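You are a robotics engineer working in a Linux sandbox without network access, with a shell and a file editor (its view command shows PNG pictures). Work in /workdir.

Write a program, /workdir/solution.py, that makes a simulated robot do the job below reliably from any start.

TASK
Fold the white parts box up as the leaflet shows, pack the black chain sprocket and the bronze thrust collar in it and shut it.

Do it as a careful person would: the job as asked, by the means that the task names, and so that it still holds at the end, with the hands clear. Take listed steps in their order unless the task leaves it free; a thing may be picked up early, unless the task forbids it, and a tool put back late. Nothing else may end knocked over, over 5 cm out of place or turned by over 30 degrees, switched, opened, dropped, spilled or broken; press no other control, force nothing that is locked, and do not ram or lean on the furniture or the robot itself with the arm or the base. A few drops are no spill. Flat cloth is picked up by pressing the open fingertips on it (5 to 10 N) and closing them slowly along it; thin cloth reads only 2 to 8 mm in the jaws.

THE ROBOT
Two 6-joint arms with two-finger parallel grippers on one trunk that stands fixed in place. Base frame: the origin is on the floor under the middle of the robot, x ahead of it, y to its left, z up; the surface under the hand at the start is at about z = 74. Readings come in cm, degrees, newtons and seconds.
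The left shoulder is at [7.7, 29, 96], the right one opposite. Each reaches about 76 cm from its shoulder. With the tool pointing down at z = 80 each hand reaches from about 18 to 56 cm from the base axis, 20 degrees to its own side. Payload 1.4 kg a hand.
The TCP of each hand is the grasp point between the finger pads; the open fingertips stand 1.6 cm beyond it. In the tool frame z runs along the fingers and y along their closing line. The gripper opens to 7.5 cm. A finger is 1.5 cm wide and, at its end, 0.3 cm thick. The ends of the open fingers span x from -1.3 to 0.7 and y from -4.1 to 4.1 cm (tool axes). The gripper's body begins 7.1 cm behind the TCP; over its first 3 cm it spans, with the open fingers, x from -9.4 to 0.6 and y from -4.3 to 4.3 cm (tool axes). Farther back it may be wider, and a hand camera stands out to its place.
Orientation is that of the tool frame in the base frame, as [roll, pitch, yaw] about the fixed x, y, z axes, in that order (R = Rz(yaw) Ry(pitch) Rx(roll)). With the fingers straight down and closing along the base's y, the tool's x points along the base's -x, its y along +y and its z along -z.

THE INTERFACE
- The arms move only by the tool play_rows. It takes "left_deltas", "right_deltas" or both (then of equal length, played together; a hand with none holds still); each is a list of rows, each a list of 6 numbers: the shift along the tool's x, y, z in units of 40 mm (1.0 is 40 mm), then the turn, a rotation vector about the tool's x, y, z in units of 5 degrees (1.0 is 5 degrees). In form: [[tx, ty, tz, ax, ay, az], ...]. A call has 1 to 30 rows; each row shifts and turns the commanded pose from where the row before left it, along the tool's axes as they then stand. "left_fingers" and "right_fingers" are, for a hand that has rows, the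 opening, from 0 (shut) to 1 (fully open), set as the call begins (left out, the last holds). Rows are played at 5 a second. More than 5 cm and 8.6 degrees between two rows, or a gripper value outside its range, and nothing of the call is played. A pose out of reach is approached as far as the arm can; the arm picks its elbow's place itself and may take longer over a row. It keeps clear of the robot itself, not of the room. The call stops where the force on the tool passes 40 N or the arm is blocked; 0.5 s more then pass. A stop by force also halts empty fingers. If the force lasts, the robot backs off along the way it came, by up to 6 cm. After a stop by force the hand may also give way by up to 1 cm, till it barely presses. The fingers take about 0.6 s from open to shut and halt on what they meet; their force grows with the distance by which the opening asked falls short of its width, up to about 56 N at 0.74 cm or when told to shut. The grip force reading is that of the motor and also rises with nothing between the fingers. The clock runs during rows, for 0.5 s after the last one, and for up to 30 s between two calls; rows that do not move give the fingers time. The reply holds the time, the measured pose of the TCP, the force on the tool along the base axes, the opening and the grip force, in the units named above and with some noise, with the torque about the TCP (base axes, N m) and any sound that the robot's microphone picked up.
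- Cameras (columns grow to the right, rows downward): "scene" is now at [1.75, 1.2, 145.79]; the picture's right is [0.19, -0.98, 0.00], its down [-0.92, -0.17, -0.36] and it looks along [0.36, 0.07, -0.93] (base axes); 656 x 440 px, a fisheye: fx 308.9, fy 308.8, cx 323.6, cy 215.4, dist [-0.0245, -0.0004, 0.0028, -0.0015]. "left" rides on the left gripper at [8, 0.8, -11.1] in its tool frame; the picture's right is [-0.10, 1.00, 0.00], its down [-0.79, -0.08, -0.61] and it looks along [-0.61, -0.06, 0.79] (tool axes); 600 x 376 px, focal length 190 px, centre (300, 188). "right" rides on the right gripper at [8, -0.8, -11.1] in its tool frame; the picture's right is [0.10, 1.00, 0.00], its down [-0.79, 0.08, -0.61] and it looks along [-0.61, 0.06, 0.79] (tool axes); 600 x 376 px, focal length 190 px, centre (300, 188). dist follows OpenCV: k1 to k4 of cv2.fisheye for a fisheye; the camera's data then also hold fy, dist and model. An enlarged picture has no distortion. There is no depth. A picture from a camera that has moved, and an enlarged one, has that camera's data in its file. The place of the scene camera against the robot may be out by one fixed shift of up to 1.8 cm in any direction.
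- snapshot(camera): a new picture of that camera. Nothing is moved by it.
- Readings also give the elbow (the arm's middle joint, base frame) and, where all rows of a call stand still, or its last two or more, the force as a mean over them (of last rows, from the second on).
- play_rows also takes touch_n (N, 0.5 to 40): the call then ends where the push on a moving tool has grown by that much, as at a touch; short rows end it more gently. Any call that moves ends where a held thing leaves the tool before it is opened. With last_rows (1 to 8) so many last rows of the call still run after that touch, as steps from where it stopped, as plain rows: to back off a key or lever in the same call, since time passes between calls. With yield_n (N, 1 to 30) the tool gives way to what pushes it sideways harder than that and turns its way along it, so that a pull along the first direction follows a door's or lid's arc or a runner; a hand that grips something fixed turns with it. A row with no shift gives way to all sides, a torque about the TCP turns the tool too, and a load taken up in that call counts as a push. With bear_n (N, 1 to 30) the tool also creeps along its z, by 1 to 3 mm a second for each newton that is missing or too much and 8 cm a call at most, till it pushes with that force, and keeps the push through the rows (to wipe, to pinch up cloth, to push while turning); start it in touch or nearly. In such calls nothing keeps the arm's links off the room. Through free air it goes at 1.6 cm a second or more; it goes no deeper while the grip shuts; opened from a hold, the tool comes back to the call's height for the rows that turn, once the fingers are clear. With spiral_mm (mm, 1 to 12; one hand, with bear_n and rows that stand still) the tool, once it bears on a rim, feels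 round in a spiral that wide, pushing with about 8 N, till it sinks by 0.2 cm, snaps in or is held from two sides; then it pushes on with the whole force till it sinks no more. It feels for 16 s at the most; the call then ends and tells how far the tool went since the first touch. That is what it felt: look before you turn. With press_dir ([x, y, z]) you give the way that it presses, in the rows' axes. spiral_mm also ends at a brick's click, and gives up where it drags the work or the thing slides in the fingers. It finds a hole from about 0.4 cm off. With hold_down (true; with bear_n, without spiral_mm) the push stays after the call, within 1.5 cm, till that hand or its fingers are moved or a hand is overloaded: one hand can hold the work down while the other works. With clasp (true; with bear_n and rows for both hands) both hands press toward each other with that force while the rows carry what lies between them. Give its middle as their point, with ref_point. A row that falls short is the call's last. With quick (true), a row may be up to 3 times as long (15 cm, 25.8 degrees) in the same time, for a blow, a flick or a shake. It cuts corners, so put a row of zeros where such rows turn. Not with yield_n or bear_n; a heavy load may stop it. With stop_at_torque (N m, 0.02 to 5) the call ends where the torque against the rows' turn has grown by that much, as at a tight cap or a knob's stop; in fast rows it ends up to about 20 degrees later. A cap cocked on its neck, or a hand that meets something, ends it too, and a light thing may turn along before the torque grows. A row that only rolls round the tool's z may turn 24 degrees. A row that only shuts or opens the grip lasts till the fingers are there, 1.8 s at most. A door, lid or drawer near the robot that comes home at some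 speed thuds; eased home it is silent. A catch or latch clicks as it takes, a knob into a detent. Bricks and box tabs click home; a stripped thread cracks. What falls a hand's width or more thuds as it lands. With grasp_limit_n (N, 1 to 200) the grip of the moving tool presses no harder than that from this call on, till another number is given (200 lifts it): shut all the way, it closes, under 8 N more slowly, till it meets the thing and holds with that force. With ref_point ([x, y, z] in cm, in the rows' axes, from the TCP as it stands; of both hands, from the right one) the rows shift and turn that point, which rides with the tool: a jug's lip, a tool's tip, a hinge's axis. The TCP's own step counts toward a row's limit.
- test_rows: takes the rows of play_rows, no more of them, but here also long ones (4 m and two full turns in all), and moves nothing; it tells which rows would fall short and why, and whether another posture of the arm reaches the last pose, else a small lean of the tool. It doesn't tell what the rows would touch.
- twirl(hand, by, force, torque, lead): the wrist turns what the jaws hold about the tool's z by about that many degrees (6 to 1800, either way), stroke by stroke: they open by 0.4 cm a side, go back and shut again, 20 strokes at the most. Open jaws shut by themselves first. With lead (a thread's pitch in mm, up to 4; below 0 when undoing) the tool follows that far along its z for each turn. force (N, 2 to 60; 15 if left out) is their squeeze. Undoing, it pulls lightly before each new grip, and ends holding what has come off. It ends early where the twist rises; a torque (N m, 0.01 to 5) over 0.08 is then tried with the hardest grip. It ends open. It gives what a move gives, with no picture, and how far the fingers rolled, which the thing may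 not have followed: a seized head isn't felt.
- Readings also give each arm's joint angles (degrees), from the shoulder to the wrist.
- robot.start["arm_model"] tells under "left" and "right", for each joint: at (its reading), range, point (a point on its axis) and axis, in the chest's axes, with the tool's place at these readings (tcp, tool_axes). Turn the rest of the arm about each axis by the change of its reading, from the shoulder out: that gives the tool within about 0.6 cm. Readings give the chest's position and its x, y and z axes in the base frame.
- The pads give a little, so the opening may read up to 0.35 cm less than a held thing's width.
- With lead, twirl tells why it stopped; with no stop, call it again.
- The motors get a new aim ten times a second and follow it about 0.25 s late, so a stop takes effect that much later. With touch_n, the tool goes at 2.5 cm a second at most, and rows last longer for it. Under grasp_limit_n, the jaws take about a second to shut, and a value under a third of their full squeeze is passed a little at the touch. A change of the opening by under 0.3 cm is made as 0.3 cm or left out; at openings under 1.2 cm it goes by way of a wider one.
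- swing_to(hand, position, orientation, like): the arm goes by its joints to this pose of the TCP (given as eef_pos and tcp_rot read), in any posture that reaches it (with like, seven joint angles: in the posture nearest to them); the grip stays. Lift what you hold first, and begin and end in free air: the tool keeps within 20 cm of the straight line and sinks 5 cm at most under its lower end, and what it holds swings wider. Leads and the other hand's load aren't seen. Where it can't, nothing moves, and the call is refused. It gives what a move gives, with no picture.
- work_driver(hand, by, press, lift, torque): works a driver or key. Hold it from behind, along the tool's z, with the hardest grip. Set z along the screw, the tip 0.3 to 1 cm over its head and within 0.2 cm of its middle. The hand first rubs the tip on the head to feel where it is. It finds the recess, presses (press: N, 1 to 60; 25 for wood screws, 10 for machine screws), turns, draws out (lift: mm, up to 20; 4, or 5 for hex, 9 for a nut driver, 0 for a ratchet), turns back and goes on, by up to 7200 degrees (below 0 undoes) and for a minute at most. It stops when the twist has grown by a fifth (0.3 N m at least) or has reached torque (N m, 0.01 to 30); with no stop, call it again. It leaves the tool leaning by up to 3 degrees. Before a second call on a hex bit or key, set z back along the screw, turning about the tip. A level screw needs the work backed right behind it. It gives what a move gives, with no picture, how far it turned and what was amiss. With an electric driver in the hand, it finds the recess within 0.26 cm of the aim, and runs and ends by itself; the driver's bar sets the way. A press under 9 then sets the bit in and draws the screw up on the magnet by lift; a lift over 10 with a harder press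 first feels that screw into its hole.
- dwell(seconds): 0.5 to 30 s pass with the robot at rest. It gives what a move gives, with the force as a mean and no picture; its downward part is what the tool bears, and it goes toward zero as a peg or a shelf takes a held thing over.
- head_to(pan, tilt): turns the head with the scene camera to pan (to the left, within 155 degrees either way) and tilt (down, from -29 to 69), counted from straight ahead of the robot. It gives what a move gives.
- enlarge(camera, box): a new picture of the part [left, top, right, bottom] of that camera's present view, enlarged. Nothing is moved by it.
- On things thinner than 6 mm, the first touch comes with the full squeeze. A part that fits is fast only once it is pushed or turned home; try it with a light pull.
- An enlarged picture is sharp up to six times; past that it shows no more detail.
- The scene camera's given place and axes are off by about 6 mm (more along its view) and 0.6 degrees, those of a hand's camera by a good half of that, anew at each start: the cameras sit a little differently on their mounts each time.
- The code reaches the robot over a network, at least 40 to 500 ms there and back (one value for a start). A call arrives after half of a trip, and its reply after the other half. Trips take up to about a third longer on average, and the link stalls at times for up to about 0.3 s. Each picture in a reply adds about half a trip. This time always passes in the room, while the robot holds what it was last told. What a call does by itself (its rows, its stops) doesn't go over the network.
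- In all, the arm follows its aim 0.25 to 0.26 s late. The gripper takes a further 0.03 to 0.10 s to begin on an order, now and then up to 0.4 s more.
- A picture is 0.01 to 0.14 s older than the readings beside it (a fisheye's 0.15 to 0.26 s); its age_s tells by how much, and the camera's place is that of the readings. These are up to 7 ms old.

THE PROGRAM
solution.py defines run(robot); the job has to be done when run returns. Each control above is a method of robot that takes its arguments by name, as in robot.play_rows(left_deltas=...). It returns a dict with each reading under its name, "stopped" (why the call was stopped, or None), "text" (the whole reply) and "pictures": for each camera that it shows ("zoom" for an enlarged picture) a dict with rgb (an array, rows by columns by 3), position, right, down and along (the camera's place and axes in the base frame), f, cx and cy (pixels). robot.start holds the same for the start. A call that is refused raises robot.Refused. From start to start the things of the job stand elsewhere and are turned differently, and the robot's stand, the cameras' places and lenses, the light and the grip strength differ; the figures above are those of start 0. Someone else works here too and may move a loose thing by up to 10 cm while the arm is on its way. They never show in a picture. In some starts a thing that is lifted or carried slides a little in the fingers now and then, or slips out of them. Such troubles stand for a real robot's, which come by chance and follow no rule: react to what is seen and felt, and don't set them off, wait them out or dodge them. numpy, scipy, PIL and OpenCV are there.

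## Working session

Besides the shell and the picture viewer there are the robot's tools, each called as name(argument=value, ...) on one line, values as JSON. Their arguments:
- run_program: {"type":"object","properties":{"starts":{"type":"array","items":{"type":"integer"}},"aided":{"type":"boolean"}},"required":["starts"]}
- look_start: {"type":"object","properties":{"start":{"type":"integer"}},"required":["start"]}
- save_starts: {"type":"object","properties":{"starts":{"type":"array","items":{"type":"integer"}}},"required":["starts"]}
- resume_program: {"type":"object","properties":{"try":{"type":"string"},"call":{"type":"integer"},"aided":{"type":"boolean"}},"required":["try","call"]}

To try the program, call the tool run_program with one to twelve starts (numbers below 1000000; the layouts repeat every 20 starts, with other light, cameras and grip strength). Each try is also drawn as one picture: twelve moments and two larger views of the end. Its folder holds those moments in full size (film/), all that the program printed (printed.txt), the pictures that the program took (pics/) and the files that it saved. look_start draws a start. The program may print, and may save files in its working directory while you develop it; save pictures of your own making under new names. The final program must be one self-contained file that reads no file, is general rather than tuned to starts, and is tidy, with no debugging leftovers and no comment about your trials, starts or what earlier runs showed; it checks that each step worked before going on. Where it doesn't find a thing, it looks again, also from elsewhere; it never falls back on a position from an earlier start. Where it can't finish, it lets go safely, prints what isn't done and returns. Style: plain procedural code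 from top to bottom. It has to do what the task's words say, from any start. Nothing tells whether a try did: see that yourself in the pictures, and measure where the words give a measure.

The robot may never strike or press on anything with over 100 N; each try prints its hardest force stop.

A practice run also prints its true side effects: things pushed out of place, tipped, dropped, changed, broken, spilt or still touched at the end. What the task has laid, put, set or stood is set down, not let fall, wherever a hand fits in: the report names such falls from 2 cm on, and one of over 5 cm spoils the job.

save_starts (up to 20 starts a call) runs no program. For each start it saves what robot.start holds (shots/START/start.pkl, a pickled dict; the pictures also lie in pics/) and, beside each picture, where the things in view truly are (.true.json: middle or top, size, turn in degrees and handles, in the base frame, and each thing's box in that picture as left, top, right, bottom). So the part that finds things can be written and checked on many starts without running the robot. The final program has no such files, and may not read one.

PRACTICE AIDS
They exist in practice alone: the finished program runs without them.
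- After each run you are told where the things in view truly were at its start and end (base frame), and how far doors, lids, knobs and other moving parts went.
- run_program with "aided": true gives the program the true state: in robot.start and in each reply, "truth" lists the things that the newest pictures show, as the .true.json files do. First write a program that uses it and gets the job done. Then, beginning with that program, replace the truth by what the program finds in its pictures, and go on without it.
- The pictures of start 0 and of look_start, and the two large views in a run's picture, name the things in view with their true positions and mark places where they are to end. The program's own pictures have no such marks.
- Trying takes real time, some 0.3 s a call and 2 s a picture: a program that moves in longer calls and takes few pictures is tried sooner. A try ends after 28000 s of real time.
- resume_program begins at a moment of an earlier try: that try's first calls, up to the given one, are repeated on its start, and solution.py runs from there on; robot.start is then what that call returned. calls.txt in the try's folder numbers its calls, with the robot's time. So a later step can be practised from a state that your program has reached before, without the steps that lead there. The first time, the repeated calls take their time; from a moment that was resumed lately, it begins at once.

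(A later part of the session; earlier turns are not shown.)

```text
truly, at the start (base frame, cm): white parts box middle [33.8, 5.4, 74.1], turned -4.0 degrees; black chain sprocket middle [60.6, -13.6, 74.8], turned 154.0 degrees; white parts box inside top [33.8, 5.5, 74.3], turned -4.0 degrees; bronze thrust collar middle [48.9, -15.0, 74.8], turned 38.0 degrees; white parts box back wall middle [34.6, 15.8, 74.1], turned to -0.0 degrees (shut 90.0, open 0.0); white parts box left side middle [23.4, 6.1, 74.1], turned to -0.0 degrees (shut 90.0, open 0.0); white parts box left back ear middle [24.2, 16.3, 74.1], turned to 0.0 degrees (shut 90.0, open 0.0); white parts box right side middle [44.2, 4.6, 74.1], turned to -0.0 degrees (shut 90.0, open 0.0); white parts box front wall middle [33.1, -5.0, 74.1], turned to -0.0 degrees (shut 90.0, open 0.0); white parts box right back ear middle [44.9, 14.8, 74.1], turned to 0.0 degrees (shut 90.0, open 0.0); white parts box left front ear middle [22.7, -4.1, 74.1], turned to -0.0 degrees (shut 90.0, open 0.0); white parts box wall top middle [32.8, -8.1, 74.1], turned to -0.0 degrees (shut 90.0, open 0.0); white parts box right front ear middle [43.5, -5.6, 74.1], turned to -0.0 degrees (shut 90.0, open 0.0); white parts box lid middle [35.3, 25.6, 74.1], turned to 0.0 degrees (shut 90.0, open 0.0); white parts box inner wall middle [32.6, -11.2, 74.1], turned to -0.0 degrees (shut 90.0, open 0.0); white parts box left lid wing middle [26.0, 26.6, 74.1], turned to 0.0 degrees (shut 90.0, open 0.0)
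truly, at the end (base frame, cm): white parts box middle [39.0, -8.1, 74.1], turned 6.0 degrees; black chain sprocket middle [36.1, -8.8, 75.1], turned -125.0 degrees; white parts box inside top [38.9, -7.9, 74.3], turned 6.0 degrees; bronze thrust collar middle [42.1, -10.3, 75.1], turned 116.0 degrees; white parts box wall top middle [39.8, -15.4, 79.7], turned to 89.2 degrees (shut 90.0, open 0.0); white parts box front wall middle [39.8, -15.7, 76.9], turned to 89.5 degrees (shut 90.0, open 0.0); white parts box inner wall middle [39.7, -15.0, 76.9], turned to 90.0 degrees (shut 90.0, open 0.0); white parts box lid flap middle [39.7, -14.5, 76.8], turned to 85.4 degrees (shut 90.0, open 0.0); white parts box left side middle [31.4, -8.9, 76.9], turned to 90.0 degrees (shut 90.0, open 0.0); white parts box left lid wing middle [31.9, -8.4, 77.3], turned to 93.6 degrees (shut 90.0, open 0.0); white parts box lid middle [38.9, -7.4, 79.4], turned to 94.4 degrees (shut 90.0, open 0.0); white parts box right lid wing middle [46.0, -6.8, 77.3], turned to 92.2 degrees (shut 90.0, open 0.0); white parts box right side middle [46.6, -7.2, 76.9], turned to 89.6 degrees (shut 90.0, open 0.0); white parts box left back ear middle [33.5, -1.3, 76.9], turned to 89.5 degrees (shut 90.0, open 0.0); white parts box back wall middle [38.1, -0.3, 76.9], turned to 87.8 degrees (shut 90.0, open 0.0)
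truly, parts that move: white parts box back wall turns from 90 (shut) to 0 (open) degrees: -0 at the start, -1.8 to 90.5 on the way, 87.8 at the end; white parts box left side turns from 90 (shut) to 0 (open) degrees: -0 at the start, -0 to 129.1 on the way, 90 at the end; white parts box left back ear turns from 90 (shut) to 0 (open) degrees: 0 at the start, 0 to 150.3 on the way, 89.5 at the end; white parts box right side turns from 90 (shut) to 0 (open) degrees: -0 at the start, -0 to 135.4 on the way, 89.6 at the end; white parts box front wall turns from 90 (shut) to 0 (open) degrees: -0 at the start, -0.2 to 90.5 on the way, 89.5 at the end; white parts box right back ear turns from 90 (shut) to 0 (open) degrees: 0 at the start, -1.9 to 151.2 on the way, 89.5 at the end; white parts box left front ear turns from 90 (shut) to 0 (open) degrees: -0 at the start, -0 to 146.2 on the way, 89.6 at the end; white parts box wall top turns from 90 (shut) to 0 (open) degrees: -0 at the start, -0.3 to 90.8 on the way, 89.2 at the end
The box is folded, packed and shut.

start 200: the program ran to its end; ended at 1112 s after 559 calls; force stops 0; side effects: none; picture: runs/116_start200/film.png
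truly, at the start (base frame, cm): white parts box middle [39.0, 14.9, 74.1], turned 6.0 degrees; black chain sprocket middle [40.5, -20.7, 74.8], turned -58.0 degrees; white parts box inside top [39.0, 15.1, 74.3], turned 6.0 degrees; bronze thrust collar middle [61.5, -8.5, 74.8], turned -108.0 degrees; white parts box left side middle [28.7, 13.7, 74.1], turned to -0.0 degrees (shut 90.0, open 0.0); white parts box back wall middle [37.9, 25.3, 74.1], turned to -0.0 degrees (shut 90.0, open 0.0); white parts box left back ear middle [27.6, 23.9, 74.1], turned to 0.0 degrees (shut 90.0, open 0.0); white parts box front wall middle [40.2, 4.5, 74.1], turned to -0.0 degrees (shut 90.0, open 0.0); white parts box right side middle [49.4, 16.1, 74.1], turned to -0.0 degrees (shut 90.0, open 0.0); white parts box left front ear middle [29.8, 3.6, 74.1], turned to -0.0 degrees (shut 90.0, open 0.0); white parts box right back ear middle [48.2, 26.3, 74.1], turned to 0.0 degrees (shut 90.0, open 0.0); white parts box wall top middle [40.5, 1.5, 74.1], turned to -0.0 degrees (shut 90.0, open 0.0); white parts box right front ear middle [50.5, 5.9, 74.1], turned to -0.0 degrees (shut 90.0, open 0.0); white parts box lid middle [36.8, 35.1, 74.1], turned to 0.0 degrees (shut 90.0, open 0.0); white parts box inner wall middle [40.9, -1.6, 74.1], turned to -0.0 degrees (shut 90.0, open 0.0); white parts box left lid wing middle [27.5, 34.4, 74.1], turned to 0.0 degrees (shut 90.0, open 0.0)
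truly, at the end (base frame, cm): white parts box middle [37.3, -8.7, 74.1], turned -2.0 degrees; black chain sprocket middle [34.7, -9.3, 75.1], turned -28.0 degrees; white parts box inside top [37.3, -8.6, 74.3], turned -2.0 degrees; bronze thrust collar middle [40.2, -11.5, 75.1], turned -36.0 degrees; white parts box wall top middle [37.1, -16.1, 79.6], turned to 91.0 degrees (shut 90.0, open 0.0); white parts box front wall middle [37.1, -16.4, 76.9], turned to 89.5 degrees (shut 90.0, open 0.0); white parts box inner wall middle [37.1, -15.7, 76.9], turned to 88.3 degrees (shut 90.0, open 0.0); white parts box lid flap middle [37.1, -15.2, 76.7], turned to 85.0 degrees (shut 90.0, open 0.0); white parts box left side middle [29.6, -8.5, 76.9], turned to 90.1 degrees (shut 90.0, open 0.0); white parts box left lid wing middle [30.2, -8.1, 77.2], turned to 92.7 degrees (shut 90.0, open 0.0); white parts box lid middle [37.3, -8.0, 79.3], turned to 94.8 degrees (shut 90.0, open 0.0); white parts box right lid wing middle [44.3, -8.4, 77.2], turned to 93.4 degrees (shut 90.0, open 0.0); white parts box right side middle [44.9, -8.9, 76.9], turned to 90.0 degrees (shut 90.0, open 0.0); white parts box left back ear middle [32.7, -1.3, 76.9], turned to 89.5 degrees (shut 90.0, open 0.0); white parts box back wall middle [37.5, -1.0, 76.9], turned to 87.9 degrees (shut 90.0, open 0.0); white parts box right back ear middle [42.2, -1.5, 76.9], turned to 89.5 degrees (shut 90.0, open 0.0)
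truly, parts that move: white parts box left side turns from 90 (shut) to 0 (open) degrees: -0 at the start, -0 to 135.7 on the way, 90.1 at the end; white parts box back wall turns from 90 (shut) to 0 (open) degrees: -0 at the start, -3.4 to 90.5 on the way, 87.9 at the end; white parts box left back ear turns from 90 (shut) to 0 (open) degrees: 0 at the start, -2.5 to 149.8 on the way, 89.5 at the end; white parts box front wall turns from 90 (shut) to 0 (open) degrees: -0 at the start, -0.1 to 90.5 on the way, 89.5 at the end; white parts box right side turns from 90 (shut) to 0 (open) degrees: -0 at the start, -0 to 129.9 on the way, 90 at the end; white parts box left front ear turns from 90 (shut) to 0 (open) degrees: -0 at the start, -2.5 to 145.9 on the way, 89.6 at the end; white parts box right back ear turns from 90 (shut) to 0 (open) degrees: 0 at the start, 0 to 150.8 on the way, 89.5 at the end; white parts box wall top turns from 90 (shut) to 0 (open) degrees: -0 at the start, -0.3 to 92.3 on the way, 91 at the end
The box is folded, packed and shut.

start 201: the program ran to its end; ended at 1367 s after 566 calls; force stops 0; side effects: none; picture: runs/116_start201/film.png
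truly, at the start (base frame, cm): white parts box middle [43.1, 10.2, 74.1], turned 0.0 degrees; black chain sprocket middle [53.2, -16.7, 74.8], turned -79.0 degrees; white parts box inside top [43.1, 10.4, 74.3], turned 0.0 degrees; bronze thrust collar middle [38.2, -13.8, 74.8], turned 54.0 degrees; white parts box back wall middle [43.2, 20.6, 74.1], turned to -0.0 degrees (shut 90.0, open 0.0); white parts box left back ear middle [32.8, 20.5, 74.1], turned to 0.0 degrees (shut 90.0, open 0.0); white parts box left side middle [32.7, 10.3, 74.1], turned to -0.0 degrees (shut 90.0, open 0.0); white parts box lid middle [43.2, 30.5, 74.1], turned to 0.0 degrees (shut 90.0, open 0.0); white parts box left lid wing middle [33.9, 30.9, 74.1], turned to 0.0 degrees (shut 90.0, open 0.0); white parts box right back ear middle [53.6, 20.4, 74.1], turned to 0.0 degrees (shut 90.0, open 0.0); white parts box right side middle [53.6, 10.2, 74.1], turned to -0.0 degrees (shut 90.0, open 0.0); white parts box right lid wing middle [52.5, 30.8, 74.1], turned to 0.0 degrees (shut 90.0, open 0.0); white parts box front wall middle [43.1, -0.2, 74.1], turned to -0.0 degrees (shut 90.0, open 0.0); white parts box left front ear middle [32.7, 0.0, 74.1], turned to -0.0 degrees (shut 90.0, open 0.0); white parts box lid flap middle [43.3, 40.0, 74.1], turned to 0.0 degrees (shut 90.0, open 0.0); white parts box wall top middle [43.1, -3.3, 74.1], turned to -0.0 degrees (shut 90.0, open 0.0)
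truly, at the end (base frame, cm): white parts box middle [40.5, -1.6, 74.1], turned 3.0 degrees; black chain sprocket middle [37.7, -2.6, 75.1], turned -6.0 degrees; white parts box inside top [40.5, -1.5, 74.3], turned 3.0 degrees; bronze thrust collar middle [43.7, -4.8, 75.1], turned 122.0 degrees; white parts box wall top middle [40.9, -9.0, 79.7], turned to 87.5 degrees (shut 90.0, open 0.0); white parts box front wall middle [40.9, -9.3, 76.9], turned to 89.5 degrees (shut 90.0, open 0.0); white parts box inner wall middle [40.8, -8.6, 77.0], turned to 91.7 degrees (shut 90.0, open 0.0); white parts box left back ear middle [35.5, 5.5, 76.9], turned to 89.5 degrees (shut 90.0, open 0.0); white parts box lid flap middle [40.8, -8.2, 76.7], turned to 85.0 degrees (shut 90.0, open 0.0); white parts box back wall middle [40.2, 6.1, 76.9], turned to 87.9 degrees (shut 90.0, open 0.0); white parts box right back ear middle [44.9, 5.9, 76.9], turned to 89.6 degrees (shut 90.0, open 0.0); white parts box left side middle [32.9, -2.0, 76.9], turned to 89.9 degrees (shut 90.0, open 0.0); white parts box left lid wing middle [33.5, -1.5, 77.2], turned to 94.2 degrees (shut 90.0, open 0.0); white parts box lid middle [40.5, -0.9, 79.3], turned to 94.8 degrees (shut 90.0, open 0.0)
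truly, parts that move: white parts box back wall turns from 90 (shut) to 0 (open) degrees: -0 at the start, -3.1 to 90.5 on the way, 87.9 at the end; white parts box left back ear turns from 90 (shut) to 0 (open) degrees: 0 at the start, 0 to 150.6 on the way, 89.5 at the end; white parts box left side turns from 90 (shut) to 0 (open) degrees: -0 at the start, -0 to 126.5 on the way, 89.9 at the end; white parts box lid turns from 90 (shut) to 0 (open) degrees: 0 at the start, -0.1 to 94.8 on the way, 94.8 at the end; white parts box left lid wing turns from 90 (shut) to 0 (open) degrees: 0 at the start, 0 to 159.9 on the way, 94.2 at the end; white parts box right back ear turns from 90 (shut) to 0 (open) degrees: 0 at the start, 0 to 150.4 on the way, 89.6 at the end; white parts box right side turns from 90 (shut) to 0 (open) degrees: -0 at the start, -0 to 130.8 on the way, 89.7 at the end; white parts box right lid wing turns from 90 (shut) to 0 (open) degrees: 0 at the start, 0 to 162.3 on the way, 95.1 at the end
the part isn't in the fingers; trying again
The box is folded, packed and shut.

start 202: the program ran to its end; ended at 1248 s after 579 calls; force stops 0; side effects: none; picture: runs/116_start202/film.png
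truly, at the start (base frame, cm): white parts box middle [40.1, 18.2, 74.1], turned 12.0 degrees; black chain sprocket middle [61.0, -10.1, 74.8], turned -148.0 degrees; white parts box inside top [40.0, 18.3, 74.3], turned 12.0 degrees; bronze thrust collar middle [41.4, -17.6, 74.8], turned 171.0 degrees; white parts box left side middle [29.9, 16.0, 74.1], turned to -0.0 degrees (shut 90.0, open 0.0); white parts box back wall middle [37.9, 28.4, 74.1], turned to -0.0 degrees (shut 90.0, open 0.0); white parts box left back ear middle [27.8, 26.1, 74.1], turned to 0.0 degrees (shut 90.0, open 0.0); white parts box front wall middle [42.2, 8.0, 74.1], turned to -0.0 degrees (shut 90.0, open 0.0); white parts box left front ear middle [32.0, 6.0, 74.1], turned to -0.0 degrees (shut 90.0, open 0.0); white parts box right side middle [50.3, 20.3, 74.1], turned to -0.0 degrees (shut 90.0, open 0.0); white parts box wall top middle [42.9, 4.9, 74.1], turned to -0.0 degrees (shut 90.0, open 0.0); white parts box right back ear middle [48.1, 30.4, 74.1], turned to 0.0 degrees (shut 90.0, open 0.0); white parts box inner wall middle [43.5, 2.0, 74.1], turned to -0.0 degrees (shut 90.0, open 0.0); white parts box right front ear middle [52.4, 10.3, 74.1], turned to -0.0 degrees (shut 90.0, open 0.0); white parts box lid middle [35.9, 38.1, 74.1], turned to 0.0 degrees (shut 90.0, open 0.0); white parts box left lid wing middle [26.7, 36.4, 74.1], turned to 0.0 degrees (shut 90.0, open 0.0)
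truly, at the end (base frame, cm): white parts box middle [38.9, 3.3, 74.1], turned 1.0 degrees; black chain sprocket middle [36.6, 2.6, 75.1], turned -75.0 degrees; white parts box inside top [38.9, 3.4, 74.3], turned 1.0 degrees; bronze thrust collar middle [42.1, 0.3, 75.1], turned -161.0 degrees; white parts box left back ear middle [34.0, 10.5, 76.9], turned to 89.5 degrees (shut 90.0, open 0.0); white parts box back wall middle [38.7, 11.0, 76.9], turned to 87.8 degrees (shut 90.0, open 0.0); white parts box right back ear middle [43.5, 10.7, 76.9], turned to 89.5 degrees (shut 90.0, open 0.0); white parts box wall top middle [39.1, -4.1, 79.7], turned to 87.8 degrees (shut 90.0, open 0.0); white parts box lid middle [38.9, 4.0, 79.4], turned to 94.5 degrees (shut 90.0, open 0.0); white parts box left lid wing middle [31.9, 3.6, 77.2], turned to 93.7 degrees (shut 90.0, open 0.0); white parts box left side middle [31.3, 3.1, 76.9], turned to 89.8 degrees (shut 90.0, open 0.0); white parts box front wall middle [39.1, -4.4, 76.9], turned to 89.5 degrees (shut 90.0, open 0.0); white parts box inner wall middle [39.1, -3.7, 77.0], turned to 91.4 degrees (shut 90.0, open 0.0); white parts box lid flap middle [39.1, -3.2, 76.8], turned to 85.3 degrees (shut 90.0, open 0.0); white parts box right lid wing middle [46.0, 3.9, 77.2], turned to 92.6 degrees (shut 90.0, open 0.0); white parts box right side middle [46.6, 3.5, 76.9], turned to 89.7 degrees (shut 90.0, open 0.0)
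truly, parts that move: white parts box left side turns from 90 (shut) to 0 (open) degrees: -0 at the start, -0 to 133 on the way, 89.8 at the end; white parts box back wall turns from 90 (shut) to 0 (open) degrees: -0 at the start, -1.3 to 90.5 on the way, 87.8 at the end; white parts box left back ear turns from 90 (shut) to 0 (open) degrees: 0 at the start, 0 to 150.9 on the way, 89.5 at the end; white parts box front wall turns from 90 (shut) to 0 (open) degrees: -0 at the start, -0.2 to 90.5 on the way, 89.5 at the end; white parts box left front ear turns from 90 (shut) to 0 (open) degrees: -0 at the start, -0 to 146.9 on the way, 89.6 at the end; white parts box right side turns from 90 (shut) to 0 (open) degrees: -0 at the start, -0 to 133.8 on the way, 89.7 at the end; white parts box wall top turns from 90 (shut) to 0 (open) degrees: -0 at the start, -0.3 to 89.2 on the way, 87.8 at the end; white parts box right back ear turns from 90 (shut) to 0 (open) degrees: 0 at the start, 0 to 150.1 on the way, 89.5 at the end
The box is folded, packed and shut.
```

```bash
cd /workdir; cmp solution.py tmp/final_116.py && cmp solution.py runs/116_start198/solution.py && echo "same file as tried"; for d in runs/116_start*; do echo "$d: $(tr '\n' '|' < $d/printed.txt | cut -c1-200)"; done; ls runs/116_start198/pics/*.png | tail -14 | xargs -n1 basename | tr '\n' ' '; python3 - <<'E'
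import glob
from PIL import Image
fs=sorted(glob.glob('runs/116_start198/pics/*.png'))[-12:]
im=Image.new('RGB',(1968,1760))
for i,f in enumerate(fs): im.paste(Image.open(f).convert('RGB'),((i%3)*656,(i//3)*440))
im.save('tmp/m198.png')
E
```

```text
same file as tried
runs/116_start189: a part isn't where it was; trying again|The box is folded, packed and shut.|
runs/116_start192: the left hand stopped short: stopped in row 2 (left hand): the force on the tool passed its limit at 40 N (the readings are from after the stop); the commanded pose is now the measured one; trying aga
runs/116_start193: The box is folded, packed and shut.|
runs/116_start194: The box is folded, packed and shut.|
runs/116_start195: the part isn't in the fingers; trying again|The box is folded, packed and shut.|
runs/116_start196: The box is folded, packed and shut.|
runs/116_start197: The box is folded, packed and shut.|
runs/116_start198: The box is folded, packed and shut.|
runs/116_start199: The box is folded, packed and shut.|
runs/116_start200: The box is folded, packed and shut.|
runs/116_start201: the part isn't in the fingers; trying again|The box is folded, packed and shut.|
runs/116_start202: The box is folded, packed and shut.|
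601_right.png 625_right.png 626_right.png 628_right.png 631_right.png 653_right.png 654_right.png 659_left.png 665_left.png 670_right.png 683_left.png 692_left.png 696_left.png 698_left.png 
```

View /workdir/tmp/m198.png

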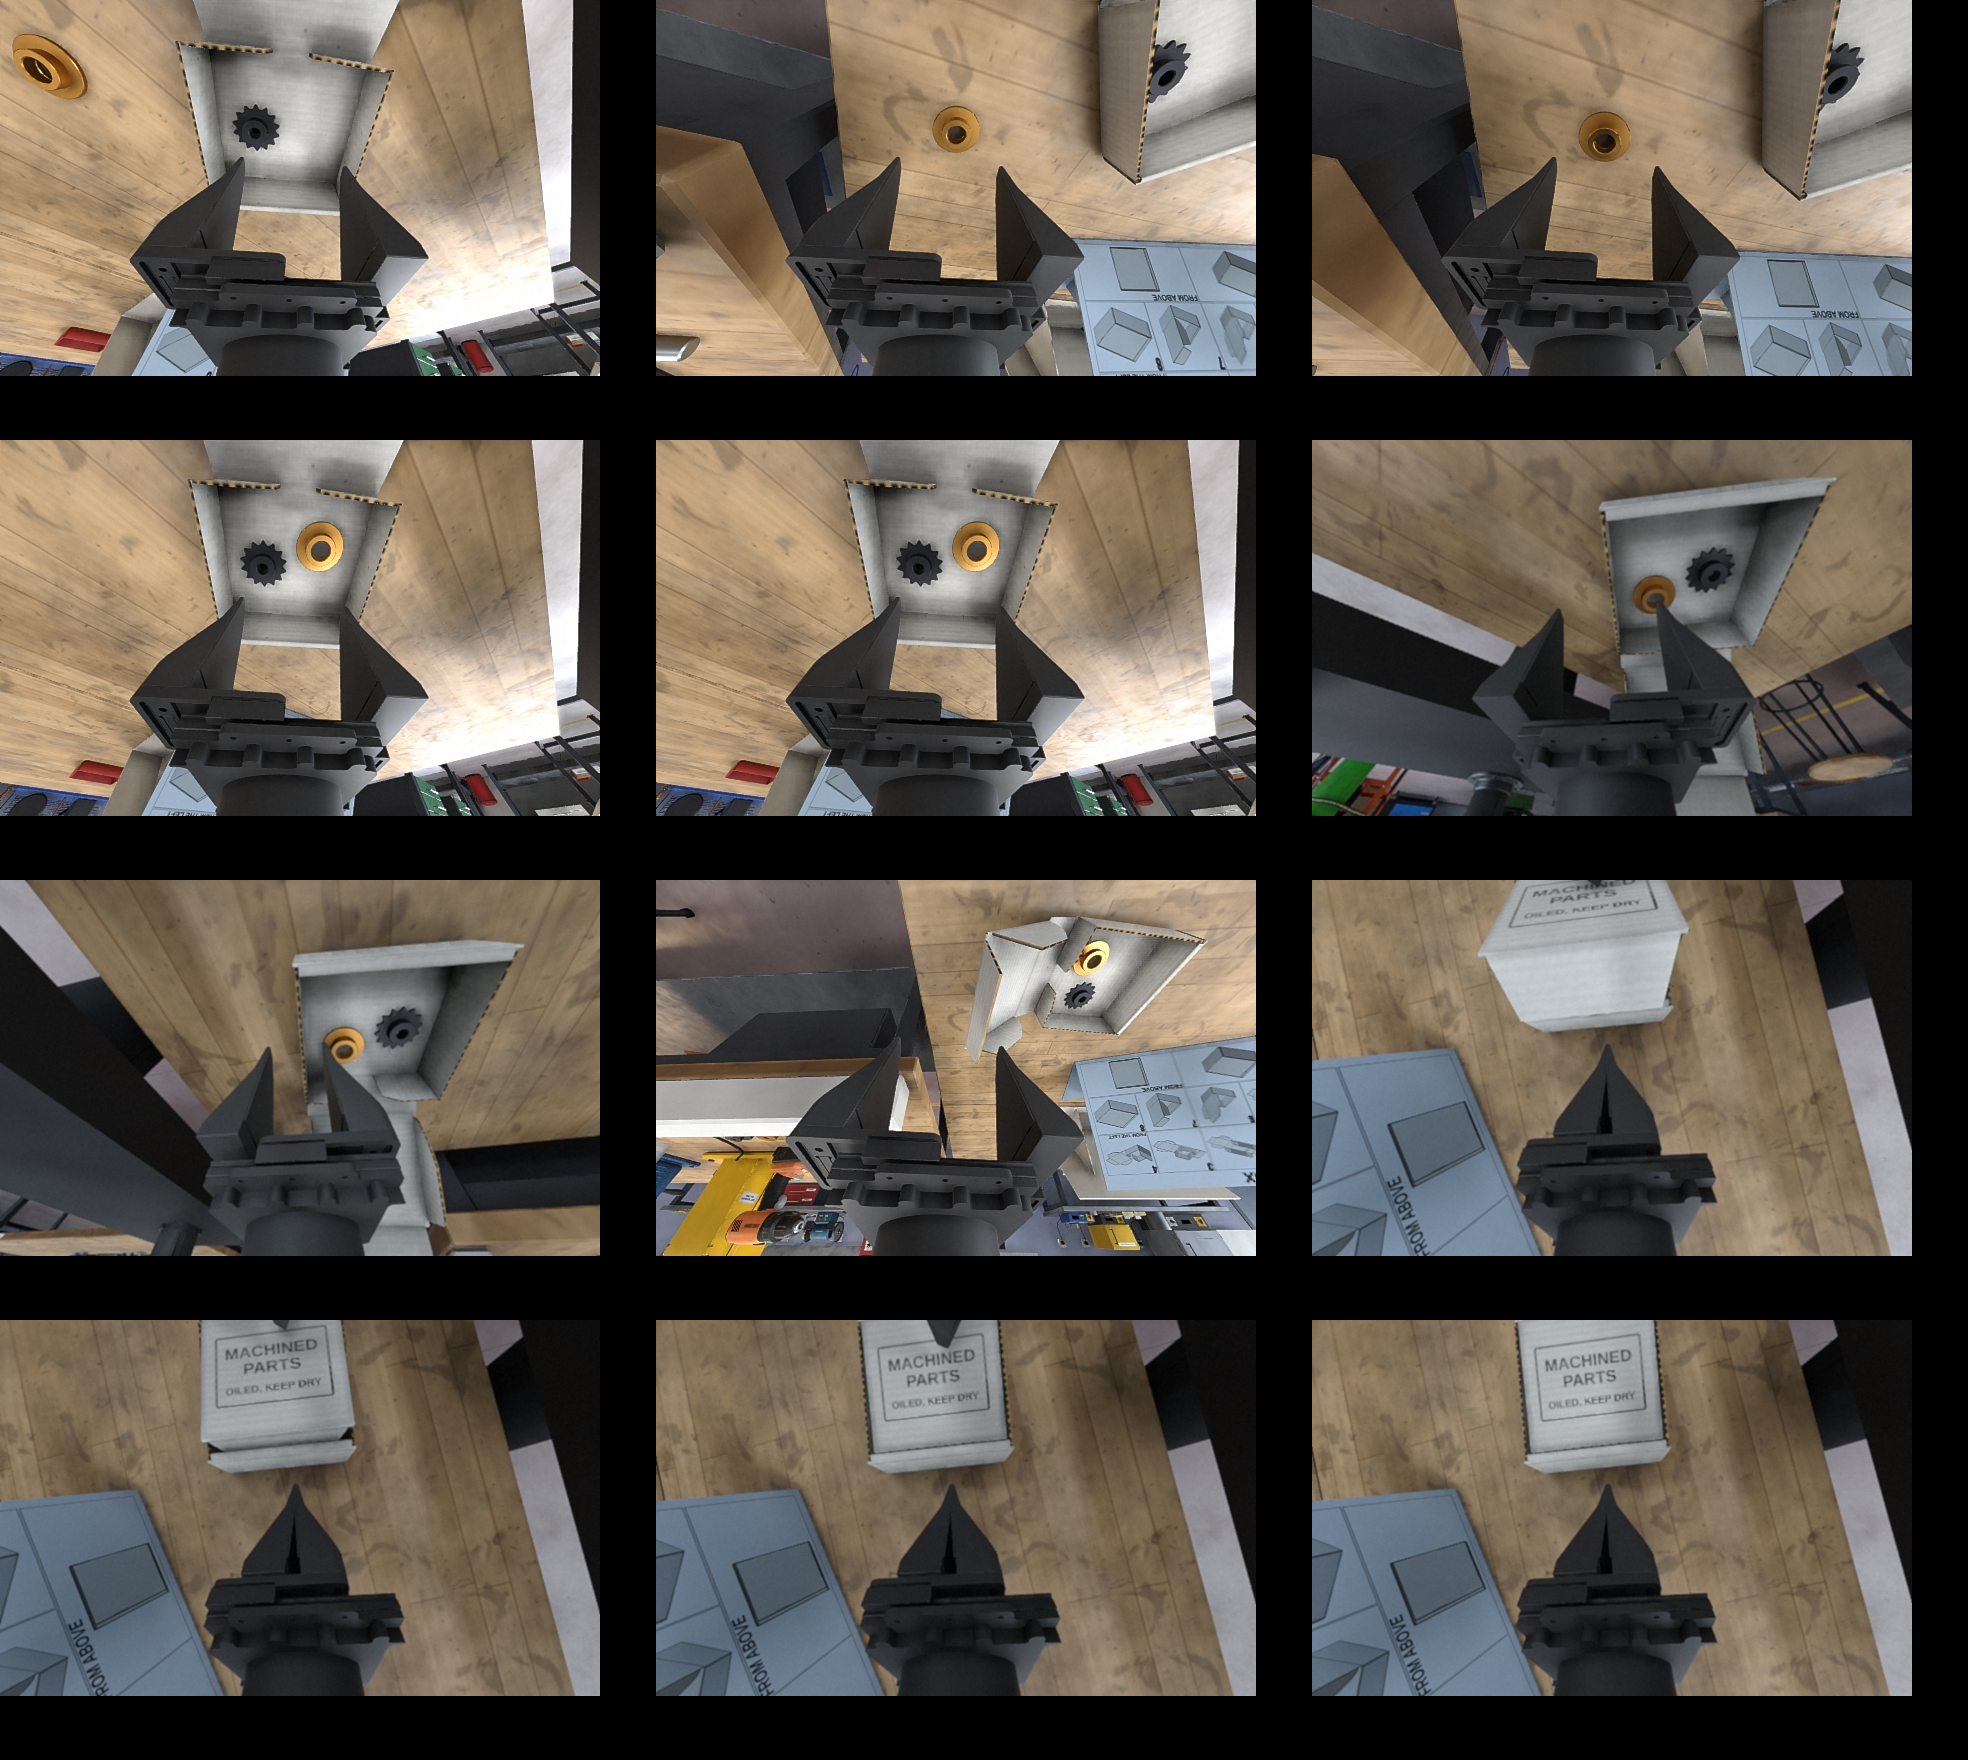

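View /workdir/runs/116_start198/film.png

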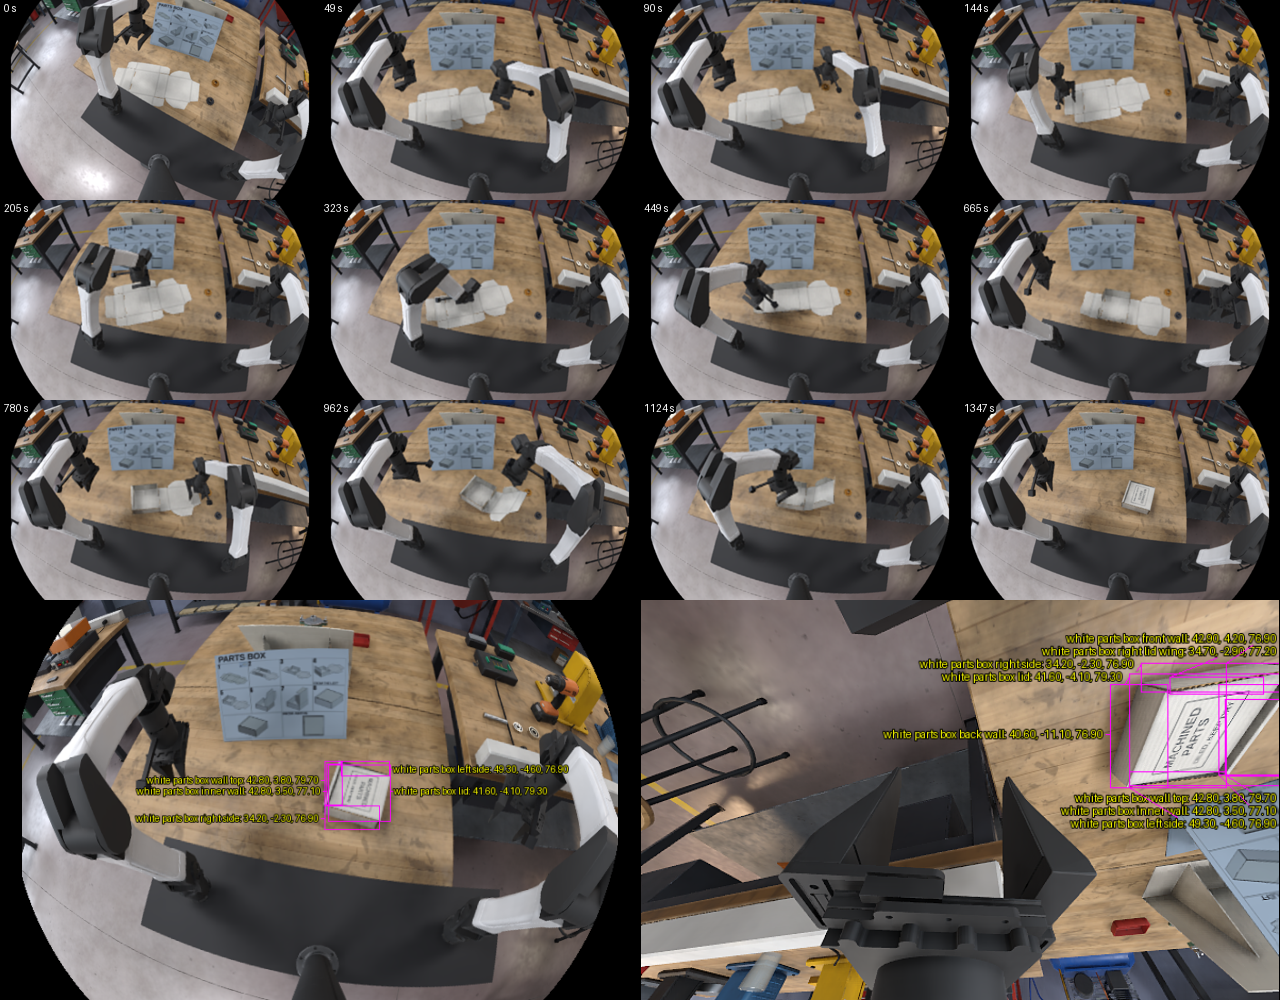

